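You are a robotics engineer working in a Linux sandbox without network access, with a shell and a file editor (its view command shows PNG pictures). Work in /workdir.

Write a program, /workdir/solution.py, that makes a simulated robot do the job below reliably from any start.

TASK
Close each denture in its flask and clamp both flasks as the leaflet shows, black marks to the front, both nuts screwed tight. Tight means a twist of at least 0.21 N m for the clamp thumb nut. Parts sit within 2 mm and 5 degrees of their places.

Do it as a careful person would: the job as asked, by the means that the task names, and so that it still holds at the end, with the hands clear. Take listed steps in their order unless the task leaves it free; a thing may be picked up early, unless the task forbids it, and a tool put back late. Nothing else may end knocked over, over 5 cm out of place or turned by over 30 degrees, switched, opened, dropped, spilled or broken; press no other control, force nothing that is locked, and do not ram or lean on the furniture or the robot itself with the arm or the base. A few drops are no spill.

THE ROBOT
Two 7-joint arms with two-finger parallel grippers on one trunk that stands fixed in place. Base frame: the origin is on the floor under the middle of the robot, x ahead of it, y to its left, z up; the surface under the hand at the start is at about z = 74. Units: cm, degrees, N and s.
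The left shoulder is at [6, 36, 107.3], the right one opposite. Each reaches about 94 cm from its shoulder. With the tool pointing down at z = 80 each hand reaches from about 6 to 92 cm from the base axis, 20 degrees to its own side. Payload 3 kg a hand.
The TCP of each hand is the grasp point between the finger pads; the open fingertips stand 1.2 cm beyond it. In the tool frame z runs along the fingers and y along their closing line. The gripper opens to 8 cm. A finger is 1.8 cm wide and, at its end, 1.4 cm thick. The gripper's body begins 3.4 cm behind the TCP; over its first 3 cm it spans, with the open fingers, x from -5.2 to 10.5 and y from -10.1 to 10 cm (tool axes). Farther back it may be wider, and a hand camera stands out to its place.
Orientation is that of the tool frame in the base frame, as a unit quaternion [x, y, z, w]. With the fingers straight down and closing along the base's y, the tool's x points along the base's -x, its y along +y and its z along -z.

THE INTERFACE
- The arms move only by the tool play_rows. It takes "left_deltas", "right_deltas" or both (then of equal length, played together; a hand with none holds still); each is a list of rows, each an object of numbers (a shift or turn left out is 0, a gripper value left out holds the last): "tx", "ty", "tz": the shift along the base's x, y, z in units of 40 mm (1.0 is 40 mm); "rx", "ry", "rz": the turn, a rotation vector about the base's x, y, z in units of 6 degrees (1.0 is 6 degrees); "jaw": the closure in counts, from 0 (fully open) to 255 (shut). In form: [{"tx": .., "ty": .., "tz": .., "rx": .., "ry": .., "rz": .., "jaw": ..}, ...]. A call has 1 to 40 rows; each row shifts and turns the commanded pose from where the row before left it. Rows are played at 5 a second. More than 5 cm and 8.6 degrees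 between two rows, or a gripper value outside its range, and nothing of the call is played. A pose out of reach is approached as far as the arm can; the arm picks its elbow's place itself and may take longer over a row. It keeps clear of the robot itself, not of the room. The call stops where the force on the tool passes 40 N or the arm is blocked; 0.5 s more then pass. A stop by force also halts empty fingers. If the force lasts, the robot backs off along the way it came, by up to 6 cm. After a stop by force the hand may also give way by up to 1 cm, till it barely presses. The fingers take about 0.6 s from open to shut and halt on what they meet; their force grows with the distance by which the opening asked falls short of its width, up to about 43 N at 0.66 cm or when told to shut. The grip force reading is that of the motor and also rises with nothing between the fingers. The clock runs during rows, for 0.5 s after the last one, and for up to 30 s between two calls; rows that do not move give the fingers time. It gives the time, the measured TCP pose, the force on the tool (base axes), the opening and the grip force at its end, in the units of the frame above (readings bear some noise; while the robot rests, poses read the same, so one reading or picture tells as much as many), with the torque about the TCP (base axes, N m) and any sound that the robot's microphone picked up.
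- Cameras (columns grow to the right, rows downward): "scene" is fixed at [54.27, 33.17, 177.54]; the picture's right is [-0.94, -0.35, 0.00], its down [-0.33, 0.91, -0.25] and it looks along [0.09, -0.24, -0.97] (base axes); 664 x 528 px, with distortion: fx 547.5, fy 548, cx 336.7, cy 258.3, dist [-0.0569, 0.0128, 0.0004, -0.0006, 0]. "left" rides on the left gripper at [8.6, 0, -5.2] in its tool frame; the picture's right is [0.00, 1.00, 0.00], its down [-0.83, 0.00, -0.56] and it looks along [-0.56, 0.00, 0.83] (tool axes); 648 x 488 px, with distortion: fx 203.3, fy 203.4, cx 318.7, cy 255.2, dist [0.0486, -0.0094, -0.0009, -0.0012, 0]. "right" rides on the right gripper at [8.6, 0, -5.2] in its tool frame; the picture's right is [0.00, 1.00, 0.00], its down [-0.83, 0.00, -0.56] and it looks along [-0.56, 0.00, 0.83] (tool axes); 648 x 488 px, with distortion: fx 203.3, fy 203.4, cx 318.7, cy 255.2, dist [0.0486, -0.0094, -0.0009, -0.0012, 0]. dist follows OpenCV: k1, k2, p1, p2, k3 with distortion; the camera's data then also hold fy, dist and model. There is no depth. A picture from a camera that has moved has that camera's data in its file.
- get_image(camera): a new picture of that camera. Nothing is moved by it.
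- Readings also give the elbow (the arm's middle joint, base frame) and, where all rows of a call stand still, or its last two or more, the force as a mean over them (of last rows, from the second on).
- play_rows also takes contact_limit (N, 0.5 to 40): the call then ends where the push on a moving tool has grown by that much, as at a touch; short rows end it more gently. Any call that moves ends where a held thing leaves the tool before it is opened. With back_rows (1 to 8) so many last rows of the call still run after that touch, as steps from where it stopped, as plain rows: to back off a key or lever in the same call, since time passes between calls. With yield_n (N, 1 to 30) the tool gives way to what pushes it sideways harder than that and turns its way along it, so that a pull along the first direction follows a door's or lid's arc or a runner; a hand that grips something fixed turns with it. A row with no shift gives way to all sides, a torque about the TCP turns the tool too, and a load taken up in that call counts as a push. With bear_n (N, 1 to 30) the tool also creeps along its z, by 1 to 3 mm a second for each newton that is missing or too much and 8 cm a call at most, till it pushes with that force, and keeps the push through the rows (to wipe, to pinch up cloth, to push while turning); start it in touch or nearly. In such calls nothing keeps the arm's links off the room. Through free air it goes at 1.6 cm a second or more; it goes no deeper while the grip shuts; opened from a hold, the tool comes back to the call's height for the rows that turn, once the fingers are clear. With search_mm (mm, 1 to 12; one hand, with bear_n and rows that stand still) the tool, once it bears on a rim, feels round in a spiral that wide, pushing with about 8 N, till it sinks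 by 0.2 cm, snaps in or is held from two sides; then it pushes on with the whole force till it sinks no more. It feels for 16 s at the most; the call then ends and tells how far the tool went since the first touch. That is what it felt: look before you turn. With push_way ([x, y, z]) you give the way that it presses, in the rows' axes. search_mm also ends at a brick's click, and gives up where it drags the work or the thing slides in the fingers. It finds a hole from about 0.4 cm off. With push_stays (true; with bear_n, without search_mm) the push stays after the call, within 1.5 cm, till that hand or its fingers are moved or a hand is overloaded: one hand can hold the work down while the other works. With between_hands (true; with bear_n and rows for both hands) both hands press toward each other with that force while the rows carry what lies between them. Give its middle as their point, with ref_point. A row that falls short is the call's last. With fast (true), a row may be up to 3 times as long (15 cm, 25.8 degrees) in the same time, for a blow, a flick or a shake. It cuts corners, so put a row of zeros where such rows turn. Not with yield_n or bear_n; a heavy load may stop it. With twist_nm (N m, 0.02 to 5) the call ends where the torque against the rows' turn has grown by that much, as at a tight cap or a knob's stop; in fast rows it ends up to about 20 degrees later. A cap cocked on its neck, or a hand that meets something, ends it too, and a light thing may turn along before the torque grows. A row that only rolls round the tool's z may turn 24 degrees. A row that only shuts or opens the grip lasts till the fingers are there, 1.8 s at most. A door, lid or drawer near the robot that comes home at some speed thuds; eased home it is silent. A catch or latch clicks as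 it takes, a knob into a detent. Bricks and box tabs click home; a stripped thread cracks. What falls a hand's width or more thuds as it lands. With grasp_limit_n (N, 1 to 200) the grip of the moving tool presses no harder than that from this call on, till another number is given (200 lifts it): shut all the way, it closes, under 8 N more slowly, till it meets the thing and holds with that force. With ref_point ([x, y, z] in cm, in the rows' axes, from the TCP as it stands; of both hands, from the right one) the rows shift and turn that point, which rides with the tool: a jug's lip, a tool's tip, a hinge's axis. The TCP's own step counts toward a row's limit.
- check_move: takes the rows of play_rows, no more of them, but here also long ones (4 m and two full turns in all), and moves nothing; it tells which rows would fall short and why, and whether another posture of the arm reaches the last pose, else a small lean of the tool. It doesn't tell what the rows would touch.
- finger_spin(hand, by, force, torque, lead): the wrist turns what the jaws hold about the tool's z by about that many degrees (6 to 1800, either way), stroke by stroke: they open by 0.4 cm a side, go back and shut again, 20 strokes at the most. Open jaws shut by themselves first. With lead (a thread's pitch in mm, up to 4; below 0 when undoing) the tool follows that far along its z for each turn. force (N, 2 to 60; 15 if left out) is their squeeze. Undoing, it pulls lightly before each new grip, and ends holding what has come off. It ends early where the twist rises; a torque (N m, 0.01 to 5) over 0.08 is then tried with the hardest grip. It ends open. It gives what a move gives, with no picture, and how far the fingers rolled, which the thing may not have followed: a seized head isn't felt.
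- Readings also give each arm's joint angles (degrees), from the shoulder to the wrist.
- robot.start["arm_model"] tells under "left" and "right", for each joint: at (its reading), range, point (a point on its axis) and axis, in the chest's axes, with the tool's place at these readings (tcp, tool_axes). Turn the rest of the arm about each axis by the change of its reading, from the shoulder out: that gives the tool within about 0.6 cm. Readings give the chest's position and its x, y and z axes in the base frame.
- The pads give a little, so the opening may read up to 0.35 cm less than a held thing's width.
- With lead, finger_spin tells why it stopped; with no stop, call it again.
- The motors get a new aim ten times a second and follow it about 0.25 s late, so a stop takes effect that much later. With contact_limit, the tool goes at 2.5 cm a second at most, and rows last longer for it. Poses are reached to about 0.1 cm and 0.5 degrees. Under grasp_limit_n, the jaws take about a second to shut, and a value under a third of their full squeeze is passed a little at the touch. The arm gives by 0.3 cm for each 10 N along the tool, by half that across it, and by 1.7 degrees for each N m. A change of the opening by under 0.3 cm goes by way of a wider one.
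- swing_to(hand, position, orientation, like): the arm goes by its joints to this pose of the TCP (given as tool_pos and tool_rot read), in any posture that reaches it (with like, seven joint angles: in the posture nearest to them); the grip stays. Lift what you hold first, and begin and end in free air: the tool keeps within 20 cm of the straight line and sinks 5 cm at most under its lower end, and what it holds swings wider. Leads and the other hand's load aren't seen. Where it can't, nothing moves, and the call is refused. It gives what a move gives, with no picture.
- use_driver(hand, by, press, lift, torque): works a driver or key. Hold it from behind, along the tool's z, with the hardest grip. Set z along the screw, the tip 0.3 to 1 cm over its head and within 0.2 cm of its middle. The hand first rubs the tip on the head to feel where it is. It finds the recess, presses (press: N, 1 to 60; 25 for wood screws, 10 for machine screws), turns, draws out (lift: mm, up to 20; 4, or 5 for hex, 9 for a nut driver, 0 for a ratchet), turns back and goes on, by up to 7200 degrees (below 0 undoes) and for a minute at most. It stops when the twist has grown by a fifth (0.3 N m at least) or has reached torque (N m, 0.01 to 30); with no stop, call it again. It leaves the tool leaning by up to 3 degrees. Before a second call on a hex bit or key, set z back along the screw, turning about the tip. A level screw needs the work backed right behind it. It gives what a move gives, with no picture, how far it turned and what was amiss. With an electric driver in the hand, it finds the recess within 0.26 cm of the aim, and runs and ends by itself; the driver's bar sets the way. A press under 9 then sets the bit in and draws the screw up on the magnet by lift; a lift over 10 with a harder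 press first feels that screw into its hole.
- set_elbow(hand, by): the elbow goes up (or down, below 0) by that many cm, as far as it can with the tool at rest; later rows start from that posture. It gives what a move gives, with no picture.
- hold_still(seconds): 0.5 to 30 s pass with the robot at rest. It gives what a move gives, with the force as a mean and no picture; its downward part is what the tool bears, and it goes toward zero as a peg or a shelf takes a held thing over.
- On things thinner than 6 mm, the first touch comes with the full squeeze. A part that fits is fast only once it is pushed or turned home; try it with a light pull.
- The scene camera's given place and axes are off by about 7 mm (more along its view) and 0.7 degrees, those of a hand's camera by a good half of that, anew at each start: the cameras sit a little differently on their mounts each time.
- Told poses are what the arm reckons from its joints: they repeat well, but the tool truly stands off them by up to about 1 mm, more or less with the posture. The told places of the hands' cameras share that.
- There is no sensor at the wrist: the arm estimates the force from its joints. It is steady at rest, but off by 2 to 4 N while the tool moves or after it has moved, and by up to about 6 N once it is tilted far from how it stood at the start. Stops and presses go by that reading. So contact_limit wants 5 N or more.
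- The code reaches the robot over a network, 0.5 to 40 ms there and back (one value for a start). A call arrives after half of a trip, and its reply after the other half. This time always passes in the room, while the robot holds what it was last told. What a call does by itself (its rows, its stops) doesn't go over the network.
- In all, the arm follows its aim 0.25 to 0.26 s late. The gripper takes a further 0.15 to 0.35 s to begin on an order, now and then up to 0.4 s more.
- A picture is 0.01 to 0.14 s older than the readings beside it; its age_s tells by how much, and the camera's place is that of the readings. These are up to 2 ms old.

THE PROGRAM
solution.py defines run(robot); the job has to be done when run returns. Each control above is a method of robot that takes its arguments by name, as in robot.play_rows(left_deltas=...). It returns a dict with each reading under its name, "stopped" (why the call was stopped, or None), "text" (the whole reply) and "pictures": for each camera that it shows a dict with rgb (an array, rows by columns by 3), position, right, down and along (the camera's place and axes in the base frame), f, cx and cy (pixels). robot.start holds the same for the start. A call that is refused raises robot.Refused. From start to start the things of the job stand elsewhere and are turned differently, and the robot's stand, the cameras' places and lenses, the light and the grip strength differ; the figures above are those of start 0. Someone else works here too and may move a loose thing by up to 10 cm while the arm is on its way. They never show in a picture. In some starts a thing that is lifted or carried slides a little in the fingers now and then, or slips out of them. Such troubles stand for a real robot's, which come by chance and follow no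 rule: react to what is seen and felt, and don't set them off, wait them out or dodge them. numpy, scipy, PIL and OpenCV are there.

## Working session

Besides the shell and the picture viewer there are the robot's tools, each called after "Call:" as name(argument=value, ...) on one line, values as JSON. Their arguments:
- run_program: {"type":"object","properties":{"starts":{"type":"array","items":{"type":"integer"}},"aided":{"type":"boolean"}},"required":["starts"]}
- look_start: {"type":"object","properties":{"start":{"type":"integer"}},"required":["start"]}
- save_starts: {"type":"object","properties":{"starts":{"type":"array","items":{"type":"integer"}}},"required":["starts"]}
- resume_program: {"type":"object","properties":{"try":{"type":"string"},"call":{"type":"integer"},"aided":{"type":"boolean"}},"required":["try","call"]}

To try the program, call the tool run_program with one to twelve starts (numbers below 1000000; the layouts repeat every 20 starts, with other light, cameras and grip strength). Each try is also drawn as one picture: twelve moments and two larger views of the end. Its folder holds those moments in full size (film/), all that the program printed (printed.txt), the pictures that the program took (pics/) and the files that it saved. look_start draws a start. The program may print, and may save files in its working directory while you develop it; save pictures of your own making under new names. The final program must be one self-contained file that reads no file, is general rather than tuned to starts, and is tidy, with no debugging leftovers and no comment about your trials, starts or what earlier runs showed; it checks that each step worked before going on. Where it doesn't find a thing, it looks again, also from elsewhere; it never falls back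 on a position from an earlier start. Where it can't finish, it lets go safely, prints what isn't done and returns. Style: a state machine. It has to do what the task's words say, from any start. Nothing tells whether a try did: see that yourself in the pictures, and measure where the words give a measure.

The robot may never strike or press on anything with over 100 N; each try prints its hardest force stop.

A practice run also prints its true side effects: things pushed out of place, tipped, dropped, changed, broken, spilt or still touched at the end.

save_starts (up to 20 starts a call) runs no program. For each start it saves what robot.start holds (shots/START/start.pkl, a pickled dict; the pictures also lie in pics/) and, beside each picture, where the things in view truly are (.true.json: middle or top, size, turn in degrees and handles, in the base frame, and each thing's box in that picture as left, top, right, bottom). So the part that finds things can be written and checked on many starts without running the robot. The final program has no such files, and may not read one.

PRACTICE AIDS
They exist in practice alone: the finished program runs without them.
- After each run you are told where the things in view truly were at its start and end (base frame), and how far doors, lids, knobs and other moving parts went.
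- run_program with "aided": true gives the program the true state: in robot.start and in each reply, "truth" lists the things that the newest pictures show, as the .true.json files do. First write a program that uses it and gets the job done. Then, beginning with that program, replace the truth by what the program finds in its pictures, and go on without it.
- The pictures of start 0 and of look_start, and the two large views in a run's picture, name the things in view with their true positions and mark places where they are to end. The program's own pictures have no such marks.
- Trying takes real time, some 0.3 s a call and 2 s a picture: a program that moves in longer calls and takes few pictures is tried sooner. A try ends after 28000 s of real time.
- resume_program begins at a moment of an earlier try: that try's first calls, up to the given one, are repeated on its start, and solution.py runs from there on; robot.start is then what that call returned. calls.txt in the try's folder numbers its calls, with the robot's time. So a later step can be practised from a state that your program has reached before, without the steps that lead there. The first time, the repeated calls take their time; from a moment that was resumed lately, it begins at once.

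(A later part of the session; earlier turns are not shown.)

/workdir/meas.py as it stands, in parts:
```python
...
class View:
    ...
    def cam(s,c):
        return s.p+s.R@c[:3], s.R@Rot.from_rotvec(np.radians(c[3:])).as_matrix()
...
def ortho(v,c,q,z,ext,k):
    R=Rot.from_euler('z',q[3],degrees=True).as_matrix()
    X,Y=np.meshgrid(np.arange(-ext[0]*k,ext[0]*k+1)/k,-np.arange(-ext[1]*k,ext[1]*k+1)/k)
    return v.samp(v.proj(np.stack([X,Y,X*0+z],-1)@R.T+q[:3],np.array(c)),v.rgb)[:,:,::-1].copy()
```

Call:
run_program(starts=[20,21,22,23,24,25,26,27,28,29], aided=true)

```text
start 20: the program ran to its end; ended at 47 s after 43 calls; force stops 0; side effects: none; picture: runs/017_start20/film.png
truly, at the start (base frame, cm): brass flask bottom middle [58.7, 28.4, 76.1], turned 161.0 degrees; pink denture middle [73.5, 31.0, 75.6], turned -90.0 degrees; brass flask ring middle [85.4, 32.7, 76.2], turned -175.0 degrees; brass flask cover middle [84.2, 8.5, 75.6], turned -108.0 degrees; silver flask bottom middle [60.5, -10.8, 76.1], turned -93.0 degrees; red denture middle [72.2, -24.7, 75.6], turned -136.0 degrees; silver flask ring middle [56.4, -26.4, 76.2], turned -62.0 degrees; silver flask cover middle [69.8, -10.7, 75.6], turned 100.0 degrees; blue press bar middle [60.1, 5.0, 75.3], turned -37.0 degrees; yellow clamp spring middle [53.2, 19.0, 75.1], turned 129.0 degrees; yellow clamp spring middle [74.3, 25.6, 75.9], turned -111.0 degrees; clamp thumb nut middle [81.9, -13.5, 75.6], turned -172.0 degrees; clamp thumb nut middle [82.0, -18.5, 75.6], turned -90.0 degrees; teal t-shirt middle [68.6, -50.0, 78.5], its own corners (two of the hem, then the upper outer ends) [[73.0, -36.4, 74.6], [70.4, -50.0, 74.5], [60.9, -41.4, 74.7],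 [76.5, -43.0, 74.5]], the middle of its top edge [67.7, -64.0, 75.3], 13% lying open; flask clamp base middle [74.0, 3.5, 83.0], turned -90.0 degrees; grey parts board middle [71.0, 3.5, 75.0], turned -90.0 degrees
truly, at the end (base frame, cm): brass flask bottom middle [58.7, 28.4, 76.1], turned 161.0 degrees; pink denture middle [73.5, 31.0, 75.6], turned -90.0 degrees; brass flask ring middle [85.4, 32.7, 76.2], turned -175.0 degrees; brass flask cover middle [84.2, 8.5, 75.6], turned -108.0 degrees; silver flask bottom middle [60.5, -10.8, 76.1], turned -93.0 degrees; red denture middle [72.2, -24.7, 75.6], turned -136.0 degrees; silver flask ring middle [56.4, -26.4, 76.2], turned -62.0 degrees; silver flask cover middle [69.8, -10.7, 75.6], turned 100.0 degrees; blue press bar middle [60.1, 5.0, 75.3], turned -37.0 degrees; yellow clamp spring middle [53.2, 19.0, 75.1], turned 129.0 degrees; yellow clamp spring middle [74.3, 25.6, 75.9], turned -111.0 degrees; clamp thumb nut middle [81.9, -13.5, 75.6], turned -172.0 degrees; clamp thumb nut middle [82.0, -18.5, 75.6], turned -90.0 degrees; flask clamp base middle [74.0, 3.5, 83.0], turned -90.0 degrees; grey parts board middle [71.0, 3.5, 75.0], turned -90.0 degrees; teal t-shirt middle [68.6, -50.0, 78.5], its own corners (two of the hem, then the upper outer ends) [[73.0, -36.4, 74.6], [70.4, -50.0, 74.5], [60.9, -41.4, 74.7], [76.5, -43.0, 74.5]], the middle of its top edge [67.7, -64.0, 75.3], 13% lying open

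start 21: the program ran to its end; ended at 44 s after 43 calls; force stops 0; side effects: none; picture: runs/017_start21/film.png
truly, at the start (base frame, cm): brass flask bottom middle [70.1, 25.2, 76.1], turned -137.0 degrees; pink denture middle [73.5, 36.0, 75.6], turned -90.0 degrees; brass flask ring middle [57.7, 36.4, 76.2], turned 52.0 degrees; brass flask cover middle [83.8, 34.5, 75.6], turned -141.0 degrees; silver flask bottom middle [71.7, -7.4, 76.1], turned 131.0 degrees; red denture middle [73.5, -19.0, 75.6], turned -90.0 degrees; silver flask ring middle [63.5, -20.0, 76.2], turned -90.0 degrees; silver flask cover middle [88.1, -5.8, 75.3], turned 88.0 degrees; blue press bar middle [59.5, 9.6, 75.3], turned 178.0 degrees; yellow clamp spring middle [90.5, 21.0, 75.1], turned -144.0 degrees; yellow clamp spring middle [55.1, 20.0, 75.1], turned 68.0 degrees; clamp thumb nut middle [82.0, -6.5, 75.6], turned -90.0 degrees; clamp thumb nut middle [82.0, -13.5, 75.6], turned -90.0 degrees; teal t-shirt middle [68.6, -45.0, 78.5], its own corners (two of the hem, then the upper outer ends) [[73.0, -31.4, 74.6], [70.5, -45.0, 74.5], [60.9, -36.4, 74.7], [76.5, -38.0, 74.5]], the middle of its top edge [67.7, -58.9, 75.3], 13% lying open; grey parts board middle [71.0, 8.5, 75.0], turned -90.0 degrees; flask clamp base middle [74.0, 8.5, 83.0], turned -90.0 degrees
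truly, at the end (base frame, cm): brass flask bottom middle [70.1, 25.2, 76.1], turned -137.0 degrees; pink denture middle [73.5, 36.0, 75.6], turned -90.0 degrees; brass flask ring middle [57.7, 36.4, 76.2], turned 52.0 degrees; brass flask cover middle [83.8, 34.5, 75.6], turned -141.0 degrees; silver flask bottom middle [71.7, -7.4, 76.1], turned 131.0 degrees; red denture middle [73.5, -19.0, 75.6], turned -90.0 degrees; silver flask ring middle [63.5, -20.0, 76.2], turned -90.0 degrees; silver flask cover middle [88.1, -5.8, 75.3], turned 88.0 degrees; blue press bar middle [59.5, 9.6, 75.3], turned 178.0 degrees; yellow clamp spring middle [90.5, 21.0, 75.1], turned -144.0 degrees; yellow clamp spring middle [55.1, 20.0, 75.1], turned 68.0 degrees; clamp thumb nut middle [82.0, -6.5, 75.6], turned -90.0 degrees; clamp thumb nut middle [82.0, -13.5, 75.6], turned -90.0 degrees; teal t-shirt middle [68.6, -45.0, 78.5], its own corners (two of the hem, then the upper outer ends) [[73.0, -31.4, 74.6], [70.5, -45.0, 74.5], [60.9, -36.4, 74.7], [76.5, -38.0, 74.5]], the middle of its top edge [67.7, -58.9, 75.3], 13% lying open; grey laundry basket middle [81.5, -45.0, 76.5], turned -90.0 degrees; teal t-shirt middle [93.6, -45.0, 78.5], its own corners (two of the hem, then the upper outer ends) [[96.0, -30.9, 74.6], [95.4, -44.8, 74.5], [84.8, -37.6, 74.7], [100.4, -37.0, 74.5]], the middle of its top edge [94.6, -59.0, 75.3], 13% lying open
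short (74, 8.5, 96, 90, 0) [75.51  3.83 96.02]
short (75, 1.5, 96, 180, 0) [76.43 -3.13 96.11]
short (78, -15.5, 96, 180, 0) [ 79.39 -20.09  96.04]

start 22: the program ran to its end; ended at 46 s after 43 calls; force stops 0; side effects: none; picture: runs/017_start22/film.png
truly, at the start (base frame, cm): brass flask bottom middle [59.9, 15.4, 76.1], turned 70.0 degrees; pink denture middle [73.5, 26.0, 75.6], turned -90.0 degrees; brass flask ring middle [58.8, 25.7, 76.2], turned 12.0 degrees; brass flask cover middle [86.7, 21.7, 75.5], turned 166.0 degrees; silver flask bottom middle [56.4, -14.8, 76.1], turned -110.0 degrees; red denture middle [74.0, -29.8, 75.6], turned 158.0 degrees; silver flask ring middle [57.7, -30.8, 76.2], turned 82.0 degrees; silver flask cover middle [67.1, -18.7, 75.6], turned 108.0 degrees; blue press bar middle [59.3, 0.2, 75.3], turned 146.0 degrees; yellow clamp spring middle [78.8, -12.5, 75.9], turned -109.0 degrees; yellow clamp spring middle [85.0, -1.3, 75.9], turned -157.0 degrees; clamp thumb nut middle [82.0, -16.5, 75.6], turned -90.0 degrees; clamp thumb nut middle [82.8, -24.8, 75.6], turned 126.0 degrees; teal t-shirt middle [68.6, -55.0, 78.5], its own corners (two of the hem, then the upper outer ends) [[73.0, -41.4, 74.6], [70.5, -55.0, 74.5], [60.9, -46.4, 74.7], [76.5, -48.0, 74.5]], the middle of its top edge [67.7, -68.9, 75.3], 13% lying open; flask clamp base middle [74.0, -1.5, 83.0], turned -90.0 degrees; grey parts board middle [71.0, -1.5, 75.0], turned -90.0 degrees
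truly, at the end (base frame, cm): brass flask bottom middle [59.9, 15.4, 76.1], turned 70.0 degrees; pink denture middle [73.5, 26.0, 75.6], turned -90.0 degrees; brass flask ring middle [58.8, 25.7, 76.2], turned 12.0 degrees; brass flask cover middle [86.7, 21.7, 75.5], turned 166.0 degrees; silver flask bottom middle [56.4, -14.8, 76.1], turned -110.0 degrees; red denture middle [74.0, -29.8, 75.6], turned 158.0 degrees; silver flask ring middle [57.7, -30.8, 76.2], turned 82.0 degrees; silver flask cover middle [67.1, -18.7, 75.6], turned 108.0 degrees; blue press bar middle [59.3, 0.2, 75.3], turned 146.0 degrees; yellow clamp spring middle [78.8, -12.5, 75.9], turned -109.0 degrees; yellow clamp spring middle [85.0, -1.3, 75.9], turned -157.0 degrees; clamp thumb nut middle [82.0, -16.5, 75.6], turned -90.0 degrees; clamp thumb nut middle [82.8, -24.8, 75.6], turned 126.0 degrees; flask clamp base middle [74.0, -1.5, 83.0], turned -90.0 degrees; grey parts board middle [71.0, -1.5, 75.0], turned -90.0 degrees; flask clamp leaflet middle [104.9, -6.5, 87.3], turned -97.0 degrees

start 23: the program ran to its end; ended at 48 s after 43 calls; force stops 0; side effects: none; picture: runs/017_start23/film.png
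truly, at the start (base frame, cm): brass flask bottom middle [62.9, -6.9, 76.1], turned 91.0 degrees; pink denture middle [73.3, 33.1, 75.6], turned -145.0 degrees; brass flask ring middle [62.9, 8.4, 76.2], turned -11.0 degrees; brass flask cover middle [68.3, 19.5, 75.6], turned -4.0 degrees; silver flask bottom middle [59.9, -24.5, 76.1], turned -37.0 degrees; red denture middle [73.5, -24.0, 75.6], turned -90.0 degrees; silver flask ring middle [85.1, -25.5, 76.2], turned -167.0 degrees; silver flask cover middle [73.6, -10.9, 75.6], turned -157.0 degrees; blue press bar middle [85.5, 12.9, 75.3], turned 65.0 degrees; yellow clamp spring middle [83.3, -3.3, 75.9], turned -136.0 degrees; yellow clamp spring middle [53.9, 15.2, 75.1], turned -136.0 degrees; clamp thumb nut middle [83.5, -11.5, 75.6], turned -33.0 degrees; clamp thumb nut middle [82.0, -18.5, 75.6], turned -90.0 degrees; teal t-shirt middle [68.6, -50.0, 78.5], its own corners (two of the hem, then the upper outer ends) [[73.0, -36.4, 74.6], [70.4, -50.0, 74.5], [60.9, -41.4, 74.7], [76.5, -43.0, 74.5]], the middle of its top edge [67.7, -64.0, 75.3], 13% lying open; grey parts board middle [71.0, 3.5, 75.0], turned -90.0 degrees; flask clamp base middle [74.0, 3.5, 83.0], turned -90.0 degrees
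truly, at the end (base frame, cm): brass flask bottom middle [62.9, -6.9, 76.1], turned 91.0 degrees; pink denture middle [73.3, 33.1, 75.6], turned -145.0 degrees; brass flask ring middle [62.9, 8.4, 76.2], turned -11.0 degrees; brass flask cover middle [68.3, 19.5, 75.6], turned -4.0 degrees; silver flask bottom middle [59.9, -24.5, 76.1], turned -37.0 degrees; red denture middle [73.5, -24.0, 75.6], turned -90.0 degrees; silver flask ring middle [85.1, -25.5, 76.2], turned -167.0 degrees; silver flask cover middle [73.6, -10.9, 75.6], turned -157.0 degrees; blue press bar middle [85.5, 12.9, 75.3], turned 65.0 degrees; yellow clamp spring middle [83.3, -3.3, 75.9], turned -136.0 degrees; yellow clamp spring middle [53.9, 15.2, 75.1], turned -136.0 degrees; clamp thumb nut middle [83.5, -11.5, 75.6], turned -33.0 degrees; clamp thumb nut middle [82.0, -18.5, 75.6], turned -90.0 degrees; flask clamp base middle [74.0, 3.5, 83.0], turned -90.0 degrees; grey parts board middle [71.0, 3.5, 75.0], turned -90.0 degrees; flask clamp leaflet middle [103.5, 0.0, 87.3], turned -90.0 degrees

start 24: the program ran to its end; ended at 48 s after 43 calls; force stops 0; side effects: none; picture: runs/017_start24/film.png
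truly, at the start (base frame, cm): brass flask bottom middle [55.3, 32.5, 76.0], turned -98.0 degrees; pink denture middle [73.5, 36.0, 75.6], turned -90.0 degrees; brass flask ring middle [70.6, 27.1, 76.2], turned 22.0 degrees; brass flask cover middle [86.1, 12.8, 75.6], turned -174.0 degrees; silver flask bottom middle [56.8, -7.9, 76.1], turned 17.0 degrees; red denture middle [74.7, -21.0, 75.6], turned -40.0 degrees; silver flask ring middle [65.2, -19.4, 76.2], turned 54.0 degrees; silver flask cover middle [73.5, -8.0, 75.6], turned -90.0 degrees; blue press bar middle [58.5, 6.2, 75.3], turned 28.0 degrees; yellow clamp spring middle [56.3, 18.4, 75.9], turned 119.0 degrees; yellow clamp spring middle [62.5, 19.4, 75.9], turned -84.0 degrees; clamp thumb nut middle [82.9, -3.6, 75.6], turned 120.0 degrees; clamp thumb nut middle [84.0, -18.2, 75.6], turned 167.0 degrees; teal t-shirt middle [68.6, -45.0, 78.5], its own corners (two of the hem, then the upper outer ends) [[73.0, -31.4, 74.6], [70.4, -45.0, 74.5], [60.9, -36.4, 74.7], [76.5, -38.0, 74.5]], the middle of its top edge [67.7, -59.0, 75.3], 13% lying open; flask clamp base middle [74.0, 8.5, 83.0], turned -90.0 degrees; grey parts board middle [71.0, 8.5, 75.0], turned -90.0 degrees
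truly, at the end (base frame, cm): brass flask bottom middle [55.3, 32.5, 76.0], turned -98.0 degrees; pink denture middle [73.5, 36.0, 75.6], turned -90.0 degrees; brass flask ring middle [70.6, 27.1, 76.2], turned 22.0 degrees; brass flask cover middle [86.1, 12.8, 75.6], turned -174.0 degrees; silver flask bottom middle [56.8, -7.9, 76.1], turned 17.0 degrees; red denture middle [74.7, -21.0, 75.6], turned -40.0 degrees; silver flask ring middle [65.2, -19.4, 76.2], turned 54.0 degrees; silver flask cover middle [73.5, -8.0, 75.6], turned -90.0 degrees; blue press bar middle [58.5, 6.2, 75.3], turned 28.0 degrees; yellow clamp spring middle [56.3, 18.4, 75.9], turned 119.0 degrees; yellow clamp spring middle [62.5, 19.4, 75.9], turned -84.0 degrees; clamp thumb nut middle [82.9, -3.6, 75.6], turned 120.0 degrees; clamp thumb nut middle [84.0, -18.2, 75.6], turned 167.0 degrees; teal t-shirt middle [68.6, -45.0, 78.5], its own corners (two of the hem, then the upper outer ends) [[73.0, -31.4, 74.6], [70.4, -45.0, 74.5], [60.9, -36.4, 74.7], [76.5, -38.0, 74.5]], the middle of its top edge [67.7, -59.0, 75.3], 13% lying open; grey laundry basket middle [81.5, -45.0, 76.5], turned -90.0 degrees; teal t-shirt middle [93.6, -45.1, 78.5], its own corners (two of the hem, then the upper outer ends) [[96.0, -31.0, 74.6], [95.4, -44.8, 74.5], [84.8, -37.6, 74.7], [100.4, -37.1, 74.5]], the middle of its top edge [94.6, -59.0, 75.3], 13% lying open
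short (74, 8.5, 96, 90, 0) [75.63  3.63 96.12]
short (75, 1.5, 96, 180, 0) [76.57 -3.26 96.11]
short (78, -15.5, 96, 180, 0) [ 79.49 -20.14  95.99]

start 25: the program ran to its end; ended at 47 s after 43 calls; force stops 0; side effects: none; picture: runs/017_start25/film.png
truly, at the start (base frame, cm): brass flask bottom middle [55.0, 22.3, 75.9], turned -87.0 degrees; pink denture middle [73.5, 36.0, 75.6], turned -90.0 degrees; brass flask ring middle [68.8, 27.1, 76.2], turned -175.0 degrees; brass flask cover middle [83.0, 34.4, 75.6], turned 121.0 degrees; silver flask bottom middle [83.1, -23.5, 76.1], turned -11.0 degrees; red denture middle [73.5, -19.0, 75.6], turned -90.0 degrees; silver flask ring middle [64.5, -22.0, 76.2], turned -32.0 degrees; silver flask cover middle [71.2, -8.2, 75.6], turned 72.0 degrees; blue press bar middle [57.6, -4.4, 75.3], turned 131.0 degrees; yellow clamp spring middle [52.6, 7.9, 75.1], turned 139.0 degrees; yellow clamp spring middle [89.3, 19.6, 75.1], turned 63.0 degrees; clamp thumb nut middle [82.1, 0.1, 75.6], turned 176.0 degrees; clamp thumb nut middle [82.0, -13.5, 75.6], turned -90.0 degrees; teal t-shirt middle [68.6, -45.0, 78.5], its own corners (two of the hem, then the upper outer ends) [[73.0, -31.4, 74.6], [70.5, -45.0, 74.5], [60.9, -36.4, 74.7], [76.5, -38.0, 74.5]], the middle of its top edge [67.7, -58.9, 75.3], 13% lying open; grey parts board middle [71.0, 8.5, 75.0], turned -90.0 degrees; flask clamp base middle [74.0, 8.5, 83.0], turned -90.0 degrees
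truly, at the end (base frame, cm): brass flask bottom middle [55.0, 22.3, 75.9], turned -87.0 degrees; pink denture middle [73.5, 36.0, 75.6], turned -90.0 degrees; brass flask ring middle [68.8, 27.1, 76.2], turned -175.0 degrees; brass flask cover middle [83.0, 34.4, 75.6], turned 121.0 degrees; silver flask bottom middle [83.1, -23.5, 76.1], turned -11.0 degrees; red denture middle [73.5, -19.0, 75.6], turned -90.0 degrees; silver flask ring middle [64.5, -22.0, 76.2], turned -32.0 degrees; silver flask cover middle [71.2, -8.2, 75.6], turned 72.0 degrees; blue press bar middle [57.6, -4.4, 75.3], turned 131.0 degrees; yellow clamp spring middle [52.6, 7.9, 75.1], turned 139.0 degrees; yellow clamp spring middle [89.3, 19.6, 75.1], turned 63.0 degrees; clamp thumb nut middle [82.1, 0.1, 75.6], turned 176.0 degrees; clamp thumb nut middle [82.0, -13.5, 75.6], turned -90.0 degrees; teal t-shirt middle [68.6, -45.0, 78.5], its own corners (two of the hem, then the upper outer ends) [[73.0, -31.4, 74.6], [70.5, -45.0, 74.5], [60.9, -36.4, 74.7], [76.5, -38.0, 74.5]], the middle of its top edge [67.7, -58.9, 75.3], 13% lying open; grey laundry basket middle [81.5, -45.0, 76.5], turned -90.0 degrees; teal t-shirt middle [93.6, -45.0, 78.5], its own corners (two of the hem, then the upper outer ends) [[96.0, -30.9, 74.6], [95.4, -44.8, 74.5], [84.8, -37.6, 74.7], [100.4, -37.0, 74.5]], the middle of its top edge [94.6, -59.0, 75.3], 13% lying open
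short (74, 8.5, 96, 90, 0) [75.51  3.77 96.03]
short (75, 1.5, 96, 180, 0) [76.47 -3.12 96.01]
short (78, -15.5, 96, 180, 0) [ 79.38 -20.04  96.  ]

start 26: the program ran to its end; ended at 46 s after 43 calls; force stops 0; side effects: none; picture: runs/017_start26/film.png
truly, at the start (base frame, cm): brass flask bottom middle [57.0, 18.7, 76.1], turned -45.0 degrees; pink denture middle [73.5, 31.0, 75.6], turned -90.0 degrees; brass flask ring middle [63.5, 32.0, 76.2], turned -90.0 degrees; brass flask cover middle [68.9, 18.2, 75.6], turned 0.0 degrees; silver flask bottom middle [54.7, -25.5, 75.9], turned 81.0 degrees; red denture middle [73.5, -24.0, 75.6], turned -90.0 degrees; silver flask ring middle [64.6, 2.1, 76.2], turned -89.0 degrees; silver flask cover middle [61.6, -12.0, 75.6], turned 55.0 degrees; blue press bar middle [57.3, 3.7, 75.3], turned -95.0 degrees; yellow clamp spring middle [53.0, 28.2, 75.1], turned 105.0 degrees; yellow clamp spring middle [79.6, 31.3, 75.9], turned 96.0 degrees; clamp thumb nut middle [83.8, -4.8, 75.6], turned 20.0 degrees; clamp thumb nut middle [82.0, -18.5, 75.6], turned -90.0 degrees; flask clamp base middle [74.0, 3.5, 83.0], turned -90.0 degrees; grey parts board middle [71.0, 3.5, 75.0], turned -90.0 degrees; flask clamp leaflet middle [102.4, -8.1, 87.3], turned -94.0 degrees
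truly, at the end (base frame, cm): brass flask bottom middle [57.0, 18.7, 76.1], turned -45.0 degrees; pink denture middle [73.5, 31.0, 75.6], turned -90.0 degrees; brass flask ring middle [63.5, 32.0, 76.2], turned -90.0 degrees; brass flask cover middle [68.9, 18.2, 75.6], turned 0.0 degrees; silver flask bottom middle [54.7, -25.5, 75.9], turned 81.0 degrees; red denture middle [73.5, -24.0, 75.6], turned -90.0 degrees; silver flask ring middle [64.6, 2.1, 76.2], turned -89.0 degrees; silver flask cover middle [61.6, -12.0, 75.6], turned 55.0 degrees; blue press bar middle [57.3, 3.7, 75.3], turned -95.0 degrees; yellow clamp spring middle [53.0, 28.2, 75.1], turned 105.0 degrees; yellow clamp spring middle [79.6, 31.3, 75.9], turned 96.0 degrees; clamp thumb nut middle [83.8, -4.8, 75.6], turned 20.0 degrees; clamp thumb nut middle [82.0, -18.5, 75.6], turned -90.0 degrees; flask clamp leaflet middle [102.4, -8.1, 87.3], turned -94.0 degrees; flask clamp base middle [74.0, 3.5, 83.0], turned -90.0 degrees; grey parts board middle [71.0, 3.5, 75.0], turned -90.0 degrees

start 27: the program ran to its end; ended at 47 s after 43 calls; force stops 0; side effects: none; picture: runs/017_start27/film.png
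truly, at the start (base frame, cm): brass flask bottom middle [58.7, 16.8, 76.1], turned -161.0 degrees; pink denture middle [73.5, 31.0, 75.6], turned -90.0 degrees; brass flask ring middle [59.1, 32.6, 76.2], turned 6.0 degrees; brass flask cover middle [71.2, 19.2, 75.6], turned 125.0 degrees; silver flask bottom middle [71.6, -10.6, 76.1], turned 171.0 degrees; red denture middle [73.5, -24.0, 75.6], turned -90.0 degrees; silver flask ring middle [66.4, -27.3, 76.2], turned -88.0 degrees; silver flask cover middle [86.1, 7.8, 75.6], turned -54.0 degrees; blue press bar middle [62.0, 3.5, 75.3], turned -90.0 degrees; yellow clamp spring middle [55.0, 5.5, 75.1], turned -40.0 degrees; yellow clamp spring middle [85.0, 31.5, 75.9], turned -172.0 degrees; clamp thumb nut middle [82.0, -11.5, 75.6], turned -90.0 degrees; clamp thumb nut middle [82.0, -18.5, 75.6], turned -90.0 degrees; teal t-shirt middle [68.6, -50.0, 78.5], its own corners (two of the hem, then the upper outer ends) [[73.0, -36.4, 74.6], [70.5, -50.0, 74.5], [60.9, -41.4, 74.7], [76.5, -43.0, 74.5]], the middle of its top edge [67.7, -63.9, 75.3], 13% lying open; flask clamp base middle [74.0, 3.5, 83.0], turned -90.0 degrees; grey parts board middle [71.0, 3.5, 75.0], turned -90.0 degrees
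truly, at the end (base frame, cm): brass flask bottom middle [58.7, 16.8, 76.1], turned -161.0 degrees; pink denture middle [73.5, 31.0, 75.6], turned -90.0 degrees; brass flask ring middle [59.1, 32.6, 76.2], turned 6.0 degrees; brass flask cover middle [71.2, 19.2, 75.6], turned 125.0 degrees; silver flask bottom middle [71.6, -10.6, 76.1], turned 171.0 degrees; red denture middle [73.5, -24.0, 75.6], turned -90.0 degrees; silver flask ring middle [66.4, -27.3, 76.2], turned -88.0 degrees; silver flask cover middle [86.1, 7.8, 75.6], turned -54.0 degrees; blue press bar middle [62.0, 3.5, 75.3], turned -90.0 degrees; yellow clamp spring middle [55.0, 5.5, 75.1], turned -40.0 degrees; yellow clamp spring middle [85.0, 31.5, 75.9], turned -172.0 degrees; clamp thumb nut middle [82.0, -11.5, 75.6], turned -90.0 degrees; clamp thumb nut middle [82.0, -18.5, 75.6], turned -90.0 degrees; flask clamp base middle [74.0, 3.5, 83.0], turned -90.0 degrees; grey parts board middle [71.0, 3.5, 75.0], turned -90.0 degrees; flask clamp leaflet middle [105.6, -1.6, 87.3], turned -85.0 degrees

start 28: the program ran to its end; ended at 44 s after 43 calls; force stops 0; side effects: none; picture: runs/017_start28/film.png
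truly, at the start (base frame, cm): brass flask bottom middle [60.1, 14.2, 76.1], turned 2.0 degrees; pink denture middle [73.5, 26.0, 75.6], turned -90.0 degrees; brass flask ring middle [63.5, 27.0, 76.2], turned -90.0 degrees; brass flask cover middle [87.3, 3.0, 75.4], turned -89.0 degrees; silver flask bottom middle [57.5, -18.0, 76.1], turned -118.0 degrees; red denture middle [73.5, -29.0, 75.6], turned -90.0 degrees; silver flask ring middle [57.0, -33.1, 76.2], turned -163.0 degrees; silver flask cover middle [73.5, -18.0, 75.6], turned -90.0 degrees; blue press bar middle [57.8, -2.1, 75.3], turned 118.0 degrees; yellow clamp spring middle [77.2, 19.2, 75.9], turned 50.0 degrees; yellow clamp spring middle [76.8, 13.9, 75.9], turned 141.0 degrees; clamp thumb nut middle [83.2, -7.7, 75.6], turned -96.0 degrees; clamp thumb nut middle [82.8, -25.1, 75.6], turned -86.0 degrees; flask clamp base middle [74.0, -1.5, 83.0], turned -90.0 degrees; grey parts board middle [71.0, -1.5, 75.0], turned -90.0 degrees; folded teal t-shirt middle [75.2, 50.2, 76.9], turned -89.0 degrees
truly, at the end (base frame, cm): brass flask bottom middle [60.1, 14.2, 76.1], turned 2.0 degrees; pink denture middle [73.5, 26.0, 75.6], turned -90.0 degrees; brass flask ring middle [63.5, 27.0, 76.2], turned -90.0 degrees; brass flask cover middle [87.3, 3.0, 75.4], turned -89.0 degrees; silver flask bottom middle [57.5, -18.0, 76.1], turned -118.0 degrees; red denture middle [73.5, -29.0, 75.6], turned -90.0 degrees; silver flask ring middle [57.0, -33.1, 76.2], turned -163.0 degrees; silver flask cover middle [73.5, -18.0, 75.6], turned -90.0 degrees; blue press bar middle [57.8, -2.1, 75.3], turned 118.0 degrees; yellow clamp spring middle [77.2, 19.2, 75.9], turned 50.0 degrees; yellow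 clamp spring middle [76.8, 13.9, 75.9], turned 141.0 degrees; clamp thumb nut middle [83.2, -7.7, 75.6], turned -96.0 degrees; clamp thumb nut middle [82.8, -25.1, 75.6], turned -86.0 degrees; flask clamp base middle [74.0, -1.5, 83.0], turned -90.0 degrees; grey parts board middle [71.0, -1.5, 75.0], turned -90.0 degrees; flask clamp leaflet middle [106.4, -11.1, 87.3], turned -87.0 degrees

start 29: the program ran to its end; ended at 47 s after 43 calls; force stops 0; side effects: none; picture: runs/017_start29/film.png
truly, at the start (base frame, cm): brass flask bottom middle [75.2, 20.1, 76.1], turned -80.0 degrees; pink denture middle [73.5, 31.0, 75.6], turned -90.0 degrees; brass flask ring middle [89.4, 31.2, 75.9], turned -8.0 degrees; brass flask cover middle [57.3, 31.8, 75.6], turned -91.0 degrees; silver flask bottom middle [64.8, -13.1, 76.1], turned 72.0 degrees; red denture middle [73.5, -24.0, 75.6], turned -90.0 degrees; silver flask ring middle [55.2, -19.6, 76.1], turned 103.0 degrees; silver flask cover middle [73.5, -13.0, 75.6], turned -90.0 degrees; blue press bar middle [59.0, 11.4, 75.3], turned 14.0 degrees; yellow clamp spring middle [81.4, -2.2, 75.9], turned -65.0 degrees; yellow clamp spring middle [82.8, 5.7, 75.9], turned -8.0 degrees; clamp thumb nut middle [82.0, -11.5, 75.6], turned -90.0 degrees; clamp thumb nut middle [82.0, -18.5, 75.6], turned -90.0 degrees; flask clamp base middle [74.0, 3.5, 83.0], turned -90.0 degrees; teal t-shirt middle [68.6, -50.0, 78.5], its own corners (two of the hem, then the upper outer ends) [[73.0, -36.4, 74.6], [70.5, -50.0, 74.5], [60.9, -41.4, 74.7], [76.5, -43.0, 74.5]], the middle of its top edge [67.7, -63.9, 75.3], 13% lying open; grey parts board middle [71.0, 3.5, 75.0], turned -90.0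 degrees
truly, at the end (base frame, cm): brass flask bottom middle [75.2, 20.1, 76.1], turned -80.0 degrees; pink denture middle [73.5, 31.0, 75.6], turned -90.0 degrees; brass flask ring middle [89.4, 31.2, 75.9], turned -8.0 degrees; brass flask cover middle [57.3, 31.8, 75.6], turned -91.0 degrees; silver flask bottom middle [64.8, -13.1, 76.1], turned 72.0 degrees; red denture middle [73.5, -24.0, 75.6], turned -90.0 degrees; silver flask ring middle [55.2, -19.6, 76.1], turned 103.0 degrees; silver flask cover middle [73.5, -13.0, 75.6], turned -90.0 degrees; blue press bar middle [59.0, 11.4, 75.3], turned 14.0 degrees; yellow clamp spring middle [81.4, -2.2, 75.9], turned -65.0 degrees; yellow clamp spring middle [82.8, 5.7, 75.9], turned -8.0 degrees; clamp thumb nut middle [82.0, -11.5, 75.6], turned -90.0 degrees; clamp thumb nut middle [82.0, -18.5, 75.6], turned -90.0 degrees; flask clamp base middle [74.0, 3.5, 83.0], turned -90.0 degrees; grey parts board middle [71.0, 3.5, 75.0], turned -90.0 degrees; teal t-shirt middle [68.6, -50.0, 78.5], its own corners (two of the hem, then the upper outer ends) [[73.0, -36.4, 74.6], [70.5, -50.0, 74.5], [60.9, -41.4, 74.7], [76.5, -43.0, 74.5]], the middle of its top edge [67.7, -63.9, 75.3], 13% lying open
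```

```bash
cd /workdir
python3 - <<'E'
import pickle,cv2,numpy as np
P=pickle.load(open('runs/017_start24/survey.pkl','rb'))
ims=[cv2.resize(p['rgb'][::-1,::-1,::-1],None,fx=.75,fy=.75,interpolation=cv2.INTER_AREA) for p in [P[i] for i in (0,1,4,6,7,9,10,14,16)]]
cv2.imwrite('tmp/a.png',np.vstack([np.hstack(ims[i:i+3]) for i in range(0,9,3)]))
print(P[0]['truth'][0])
for p in P:
    r=p['read'];h=p['hand']
    print(h,p['cmd'],r[h+'_joint angles'],r[h+'_elbow'])
E
```

```text
{'name': 'brass flask bottom', 'centre': [55.3, 32.5, 76.0], 'size': [9.0, 5.8, 2.6], 'yaw': -98.0, 'tilt': 12, 'foot_top_z': [74.0, 78.0]}
left (62, 28, 96, 0, 0) [3.0, 10.9, 5.3, 122.1, -1.4, 47.3, 9.0] [19.99, 34.49, 136.81]
left (62, 8, 96, 0, 0) [16.2, 20.5, 11.2, 108.3, -5.1, 51.7, 29.8] [23.5, 29.18, 134.1]
left (66, 12.5, 96, 0, 20) [17.4, 17.2, 4.3, 119.0, -19.2, 26.4, 37.3] [22.2, 30.3, 135.11]
left (64, 12.5, 96, 0, -25) [10.8, 35.3, 11.3, 82.4, 2.3, 86.4, 20.8] [30.1, 29.78, 128.4]
left (79, 32.5, 96, 0, 0) [-0.7, 39.0, 4.6, 77.9, -3.1, 63.2, 4.1] [32.3, 35.71, 126.7]
left (64, 28.5, 96, -90, 0) [-12.6, 14.5, 20.6, 118.0, -7.0, 48.4, -77.9] [21.7, 36.51, 135.99]
left (79, 22.5, 96, -90, 0) [-2.1, 43.0, 18.0, 73.1, -13.5, 66.1, -72.8] [33.4, 34.4, 125.12]
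left (74, 8.5, 96, -90, 0) [7.8, 41.0, 19.7, 76.9, -14.6, 64.5, -60.3] [31.99, 29.6, 125.98]
left (75, 15.5, 96, -180, 0) [-8.6, 41.8, 34.1, 81.0, -24.4, 64.7, -151.1] [32.51, 35.29, 126.3]
left (78, 32.5, 96, -180, 0) [-22.3, 41.9, 34.0, 80.7, -24.2, 64.8, -164.8] [32.02, 41.71, 126.19]
right (62, -28, 96, 0, 0) [10.8, 10.8, -2.6, 122.0, 0.6, 47.5, 7.7] [19.9, -33.7, 136.81]
right (62, -8, 96, 0, 0) [22.7, 20.2, 4.1, 108.1, -1.9, 51.9, 27.7] [22.89, -28.29, 134.11]
right (66, 4.5, 96, 0, 20) [36.0, 29.9, -0.8, 97.9, -18.5, 37.0, 48.8] [24.6, -22.6, 130.61]
right (64, 4.5, 96, 0, -25) [25.9, 55.2, 10.5, 48.4, 5.1, 97.7, 33.1] [32.8, -21.31, 118.59]
right (79, -15.5, 96, 0, 0) [13.6, 45.7, 3.2, 66.2, -2.3, 68.4, 16.6] [33.49, -28.89, 123.51]
right (64, -11.5, 96, 90, 0) [4.1, 21.7, 20.5, 107.6, -9.8, 52.3, -61.1] [24.6, -31.81, 133.79]
right (79, -5.5, 96, 90, 0) [15.2, 58.5, 16.5, 45.0, -14.5, 78.0, -63.0] [35.41, -25.6, 117.1]
right (74, 8.5, 96, 90, 0) [26.0, 67.3, 12.9, 28.3, -12.1, 85.0, -58.1] [34.2, -20.19, 112.09]
right (75, 1.5, 96, 180, 0) [13.4, 53.3, 21.0, 55.7, -17.3, 73.6, -148.7] [34.38, -26.19, 119.99]
right (78, -15.5, 96, 180, 0) [-1.5, 45.7, 20.7, 69.2, -15.8, 67.8, -160.7] [34.11, -33.79, 123.81]
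```

View /workdir/tmp/a.png

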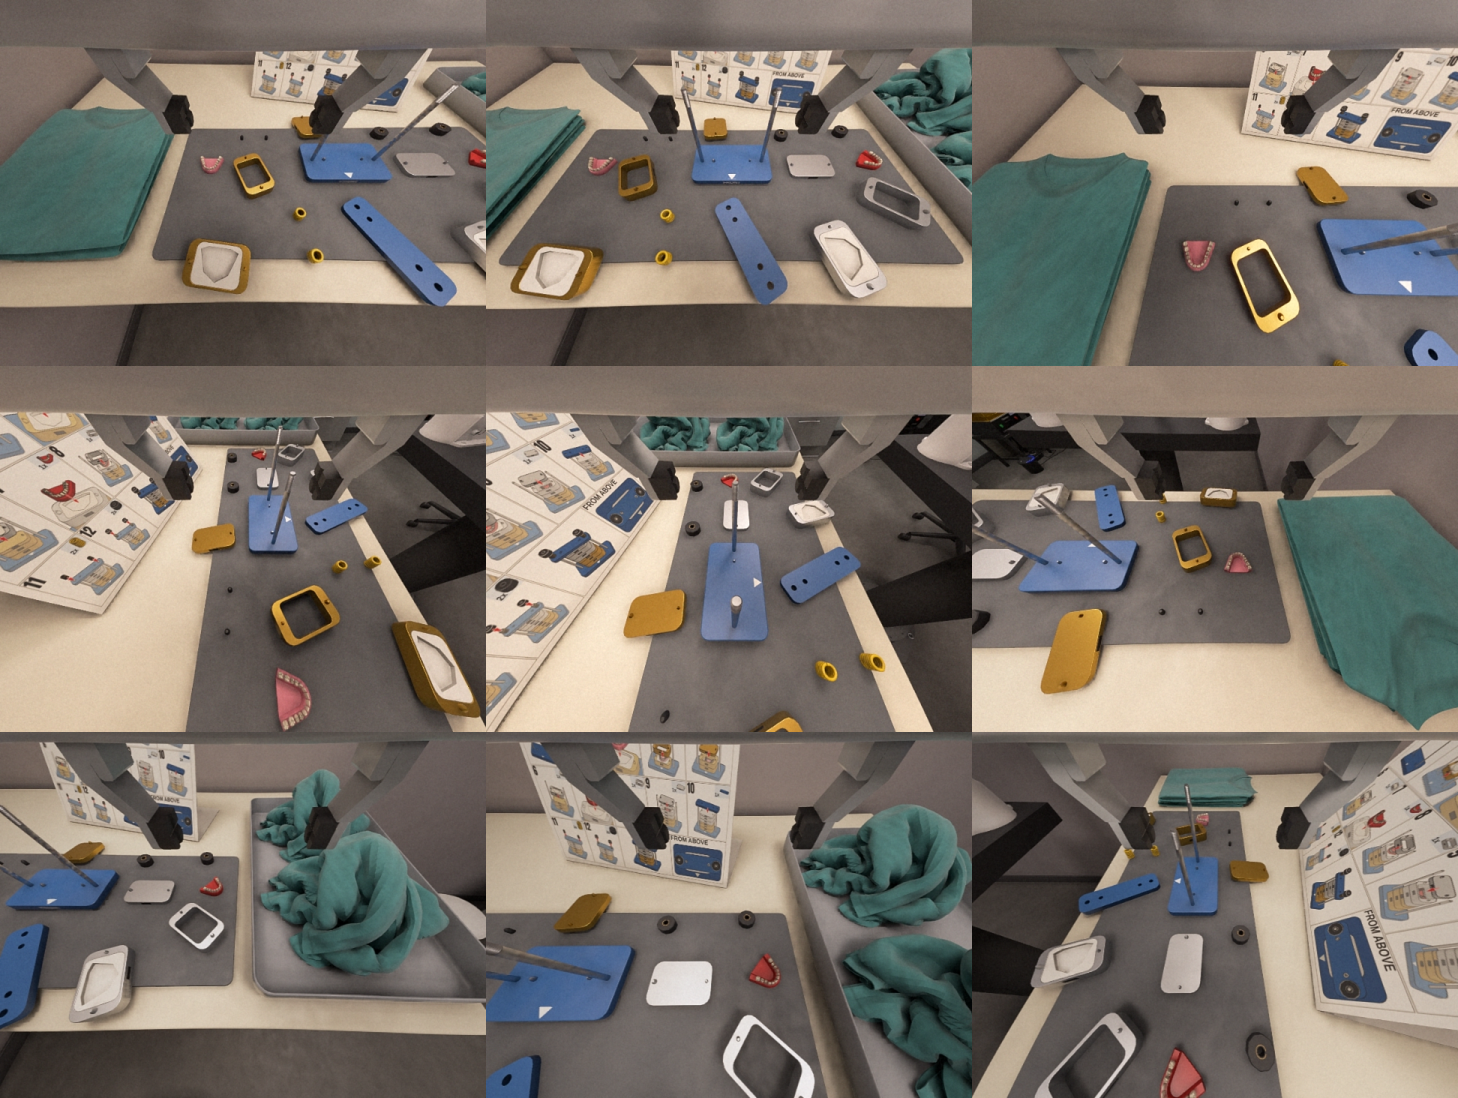

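```bash
cd /workdir && python3 - <<'E'
from meas import *
L=[.59,.35,-.01,.2,-.4,.23];R=[-.07,-.12,.22,.3,.36,.19]
rows=[]
for n,c,q in(('dent',L,[73.5,31,74.8,-90]),('rdent',R,[72.2,-24.7,74.8,-136])):
    r=[]
    for i in range(4):
        v=View(f'runs/005_start0/{n}{i}.pkl'); im=ortho(v,c,np.array(q),0.45,(3.6,3.2),50)
        eye=(v.cam(np.array(c))[0]-q[:3])@Rot.from_euler('z',q[3],degrees=True).as_matrix()
        for x in range(-3,4):
            for y in range(-3,4): cv2.circle(im,(180+50*x,160-50*y),1,(0,255,0),-1)
        cv2.putText(im,str(eye.round(1)),(5,15),0,.5,(255,255,0),1); r.append(im)
    rows.append(np.hstack(r))
h=[cv2.resize(pickle.load(open(f'runs/011_start15/{n}.pkl','rb'))['rgb'][150:420,160:480][::-1,::-1,::-1],(481,406)) for n in('high_pink_denture','held_red_denture','done_red_denture')]
h=np.hstack(h); h=np.pad(h,((0,0),(0,rows[0].shape[1]-h.shape[1]),(0,0)))
cv2.imwrite('tmp/a.png',np.vstack(rows+[h]))
E
```

```text
Traceback (most recent call last):
  File "<stdin>", line 13, in <module>
FileNotFoundError: [Errno 2] No such file or directory: 'runs/011_start15/held_red_denture.pkl'
```

View /workdir/tmp/a.png

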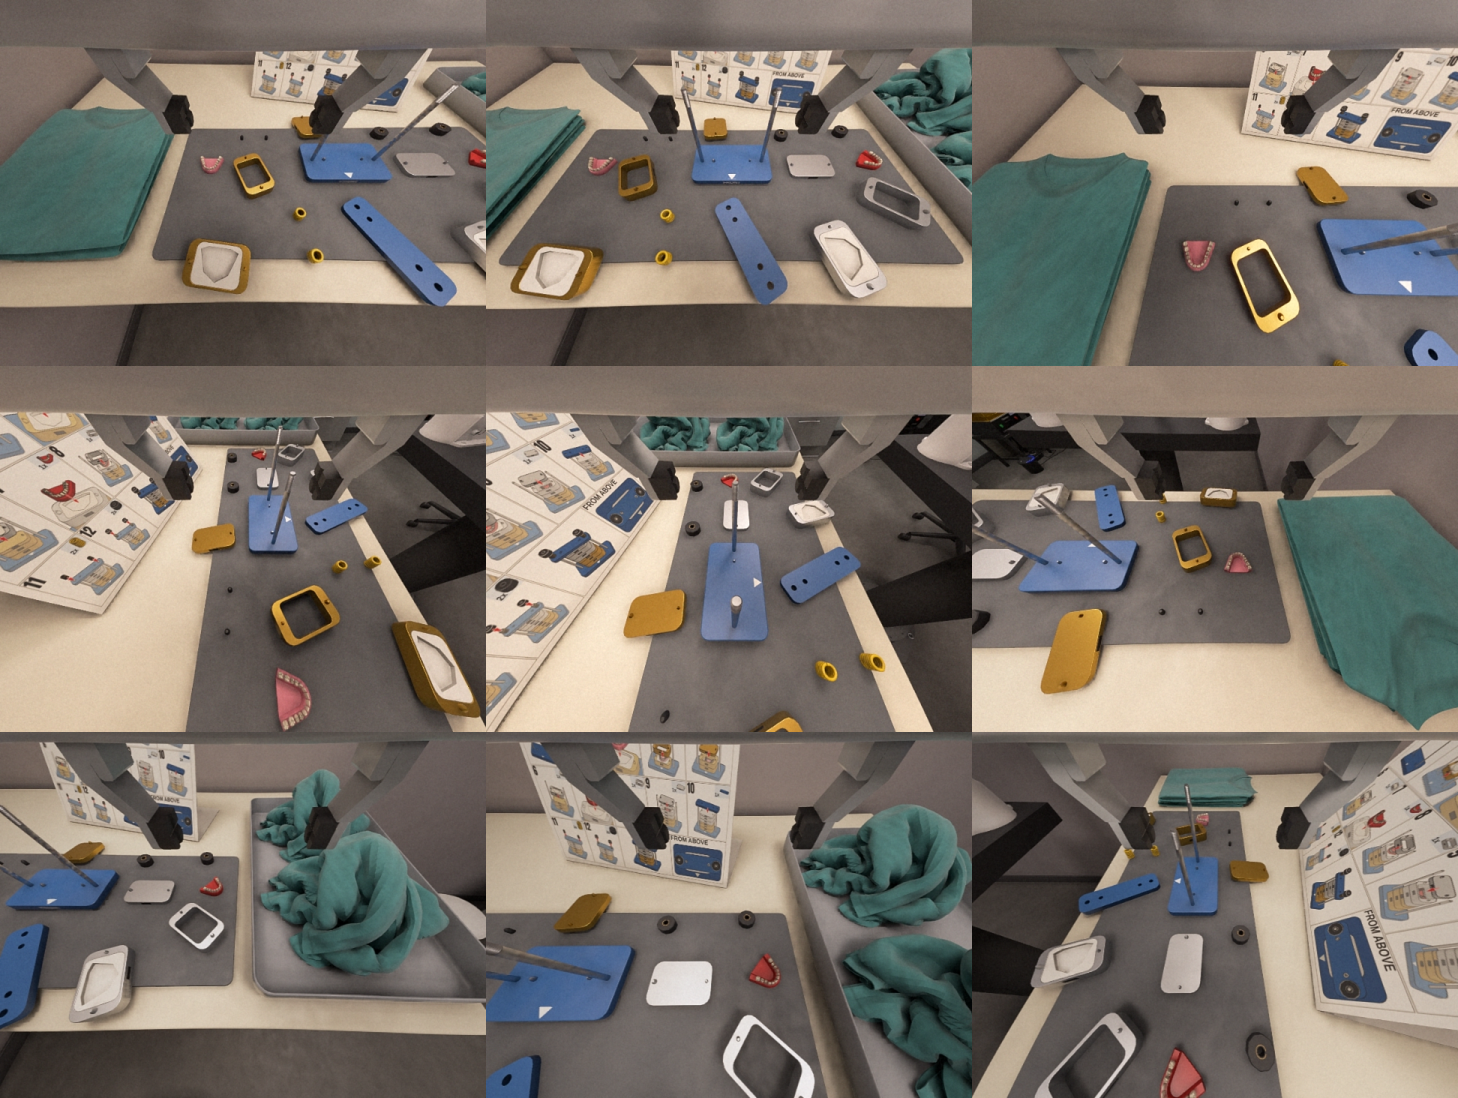

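```bash
cd /workdir && python3 - <<'E'
from meas import *
L=[.59,.35,-.01,.2,-.4,.23];R=[-.07,-.12,.22,.3,.36,.19]
rows=[]
for n,c,q in(('dent',L,[73.5,31,74.8,-90]),('rdent',R,[72.2,-24.7,74.8,-136])):
    r=[]
    for i in range(4):
        v=View(f'runs/005_start0/{n}{i}.pkl'); im=ortho(v,c,np.array(q),0.45,(3.6,3.2),40)
        eye=(v.cam(np.array(c))[0]-q[:3])@Rot.from_euler('z',q[3],degrees=True).as_matrix()
        for x in range(-3,4):
            for y in range(-3,4): cv2.circle(im,(144+40*x,128-40*y),1,(0,255,0),-1)
        cv2.putText(im,str(eye.round(1)),(5,15),0,.5,(255,255,0),1); r.append(im)
    rows.append(np.hstack(r))
h=[cv2.resize(pickle.load(open(f'runs/011_start15/{n}.pkl','rb'))['rgb'][150:420,160:480][::-1,::-1,::-1],(384,324)) for n in('high_pink_denture','held_red_denture0','done_red_denture')]
h=np.hstack(h); h=np.pad(h,((0,0),(0,rows[0].shape[1]-h.shape[1]),(0,0)))
cv2.imwrite('tmp/a.png',np.vstack(rows+[h]))
E
```

```text
(no output)
```

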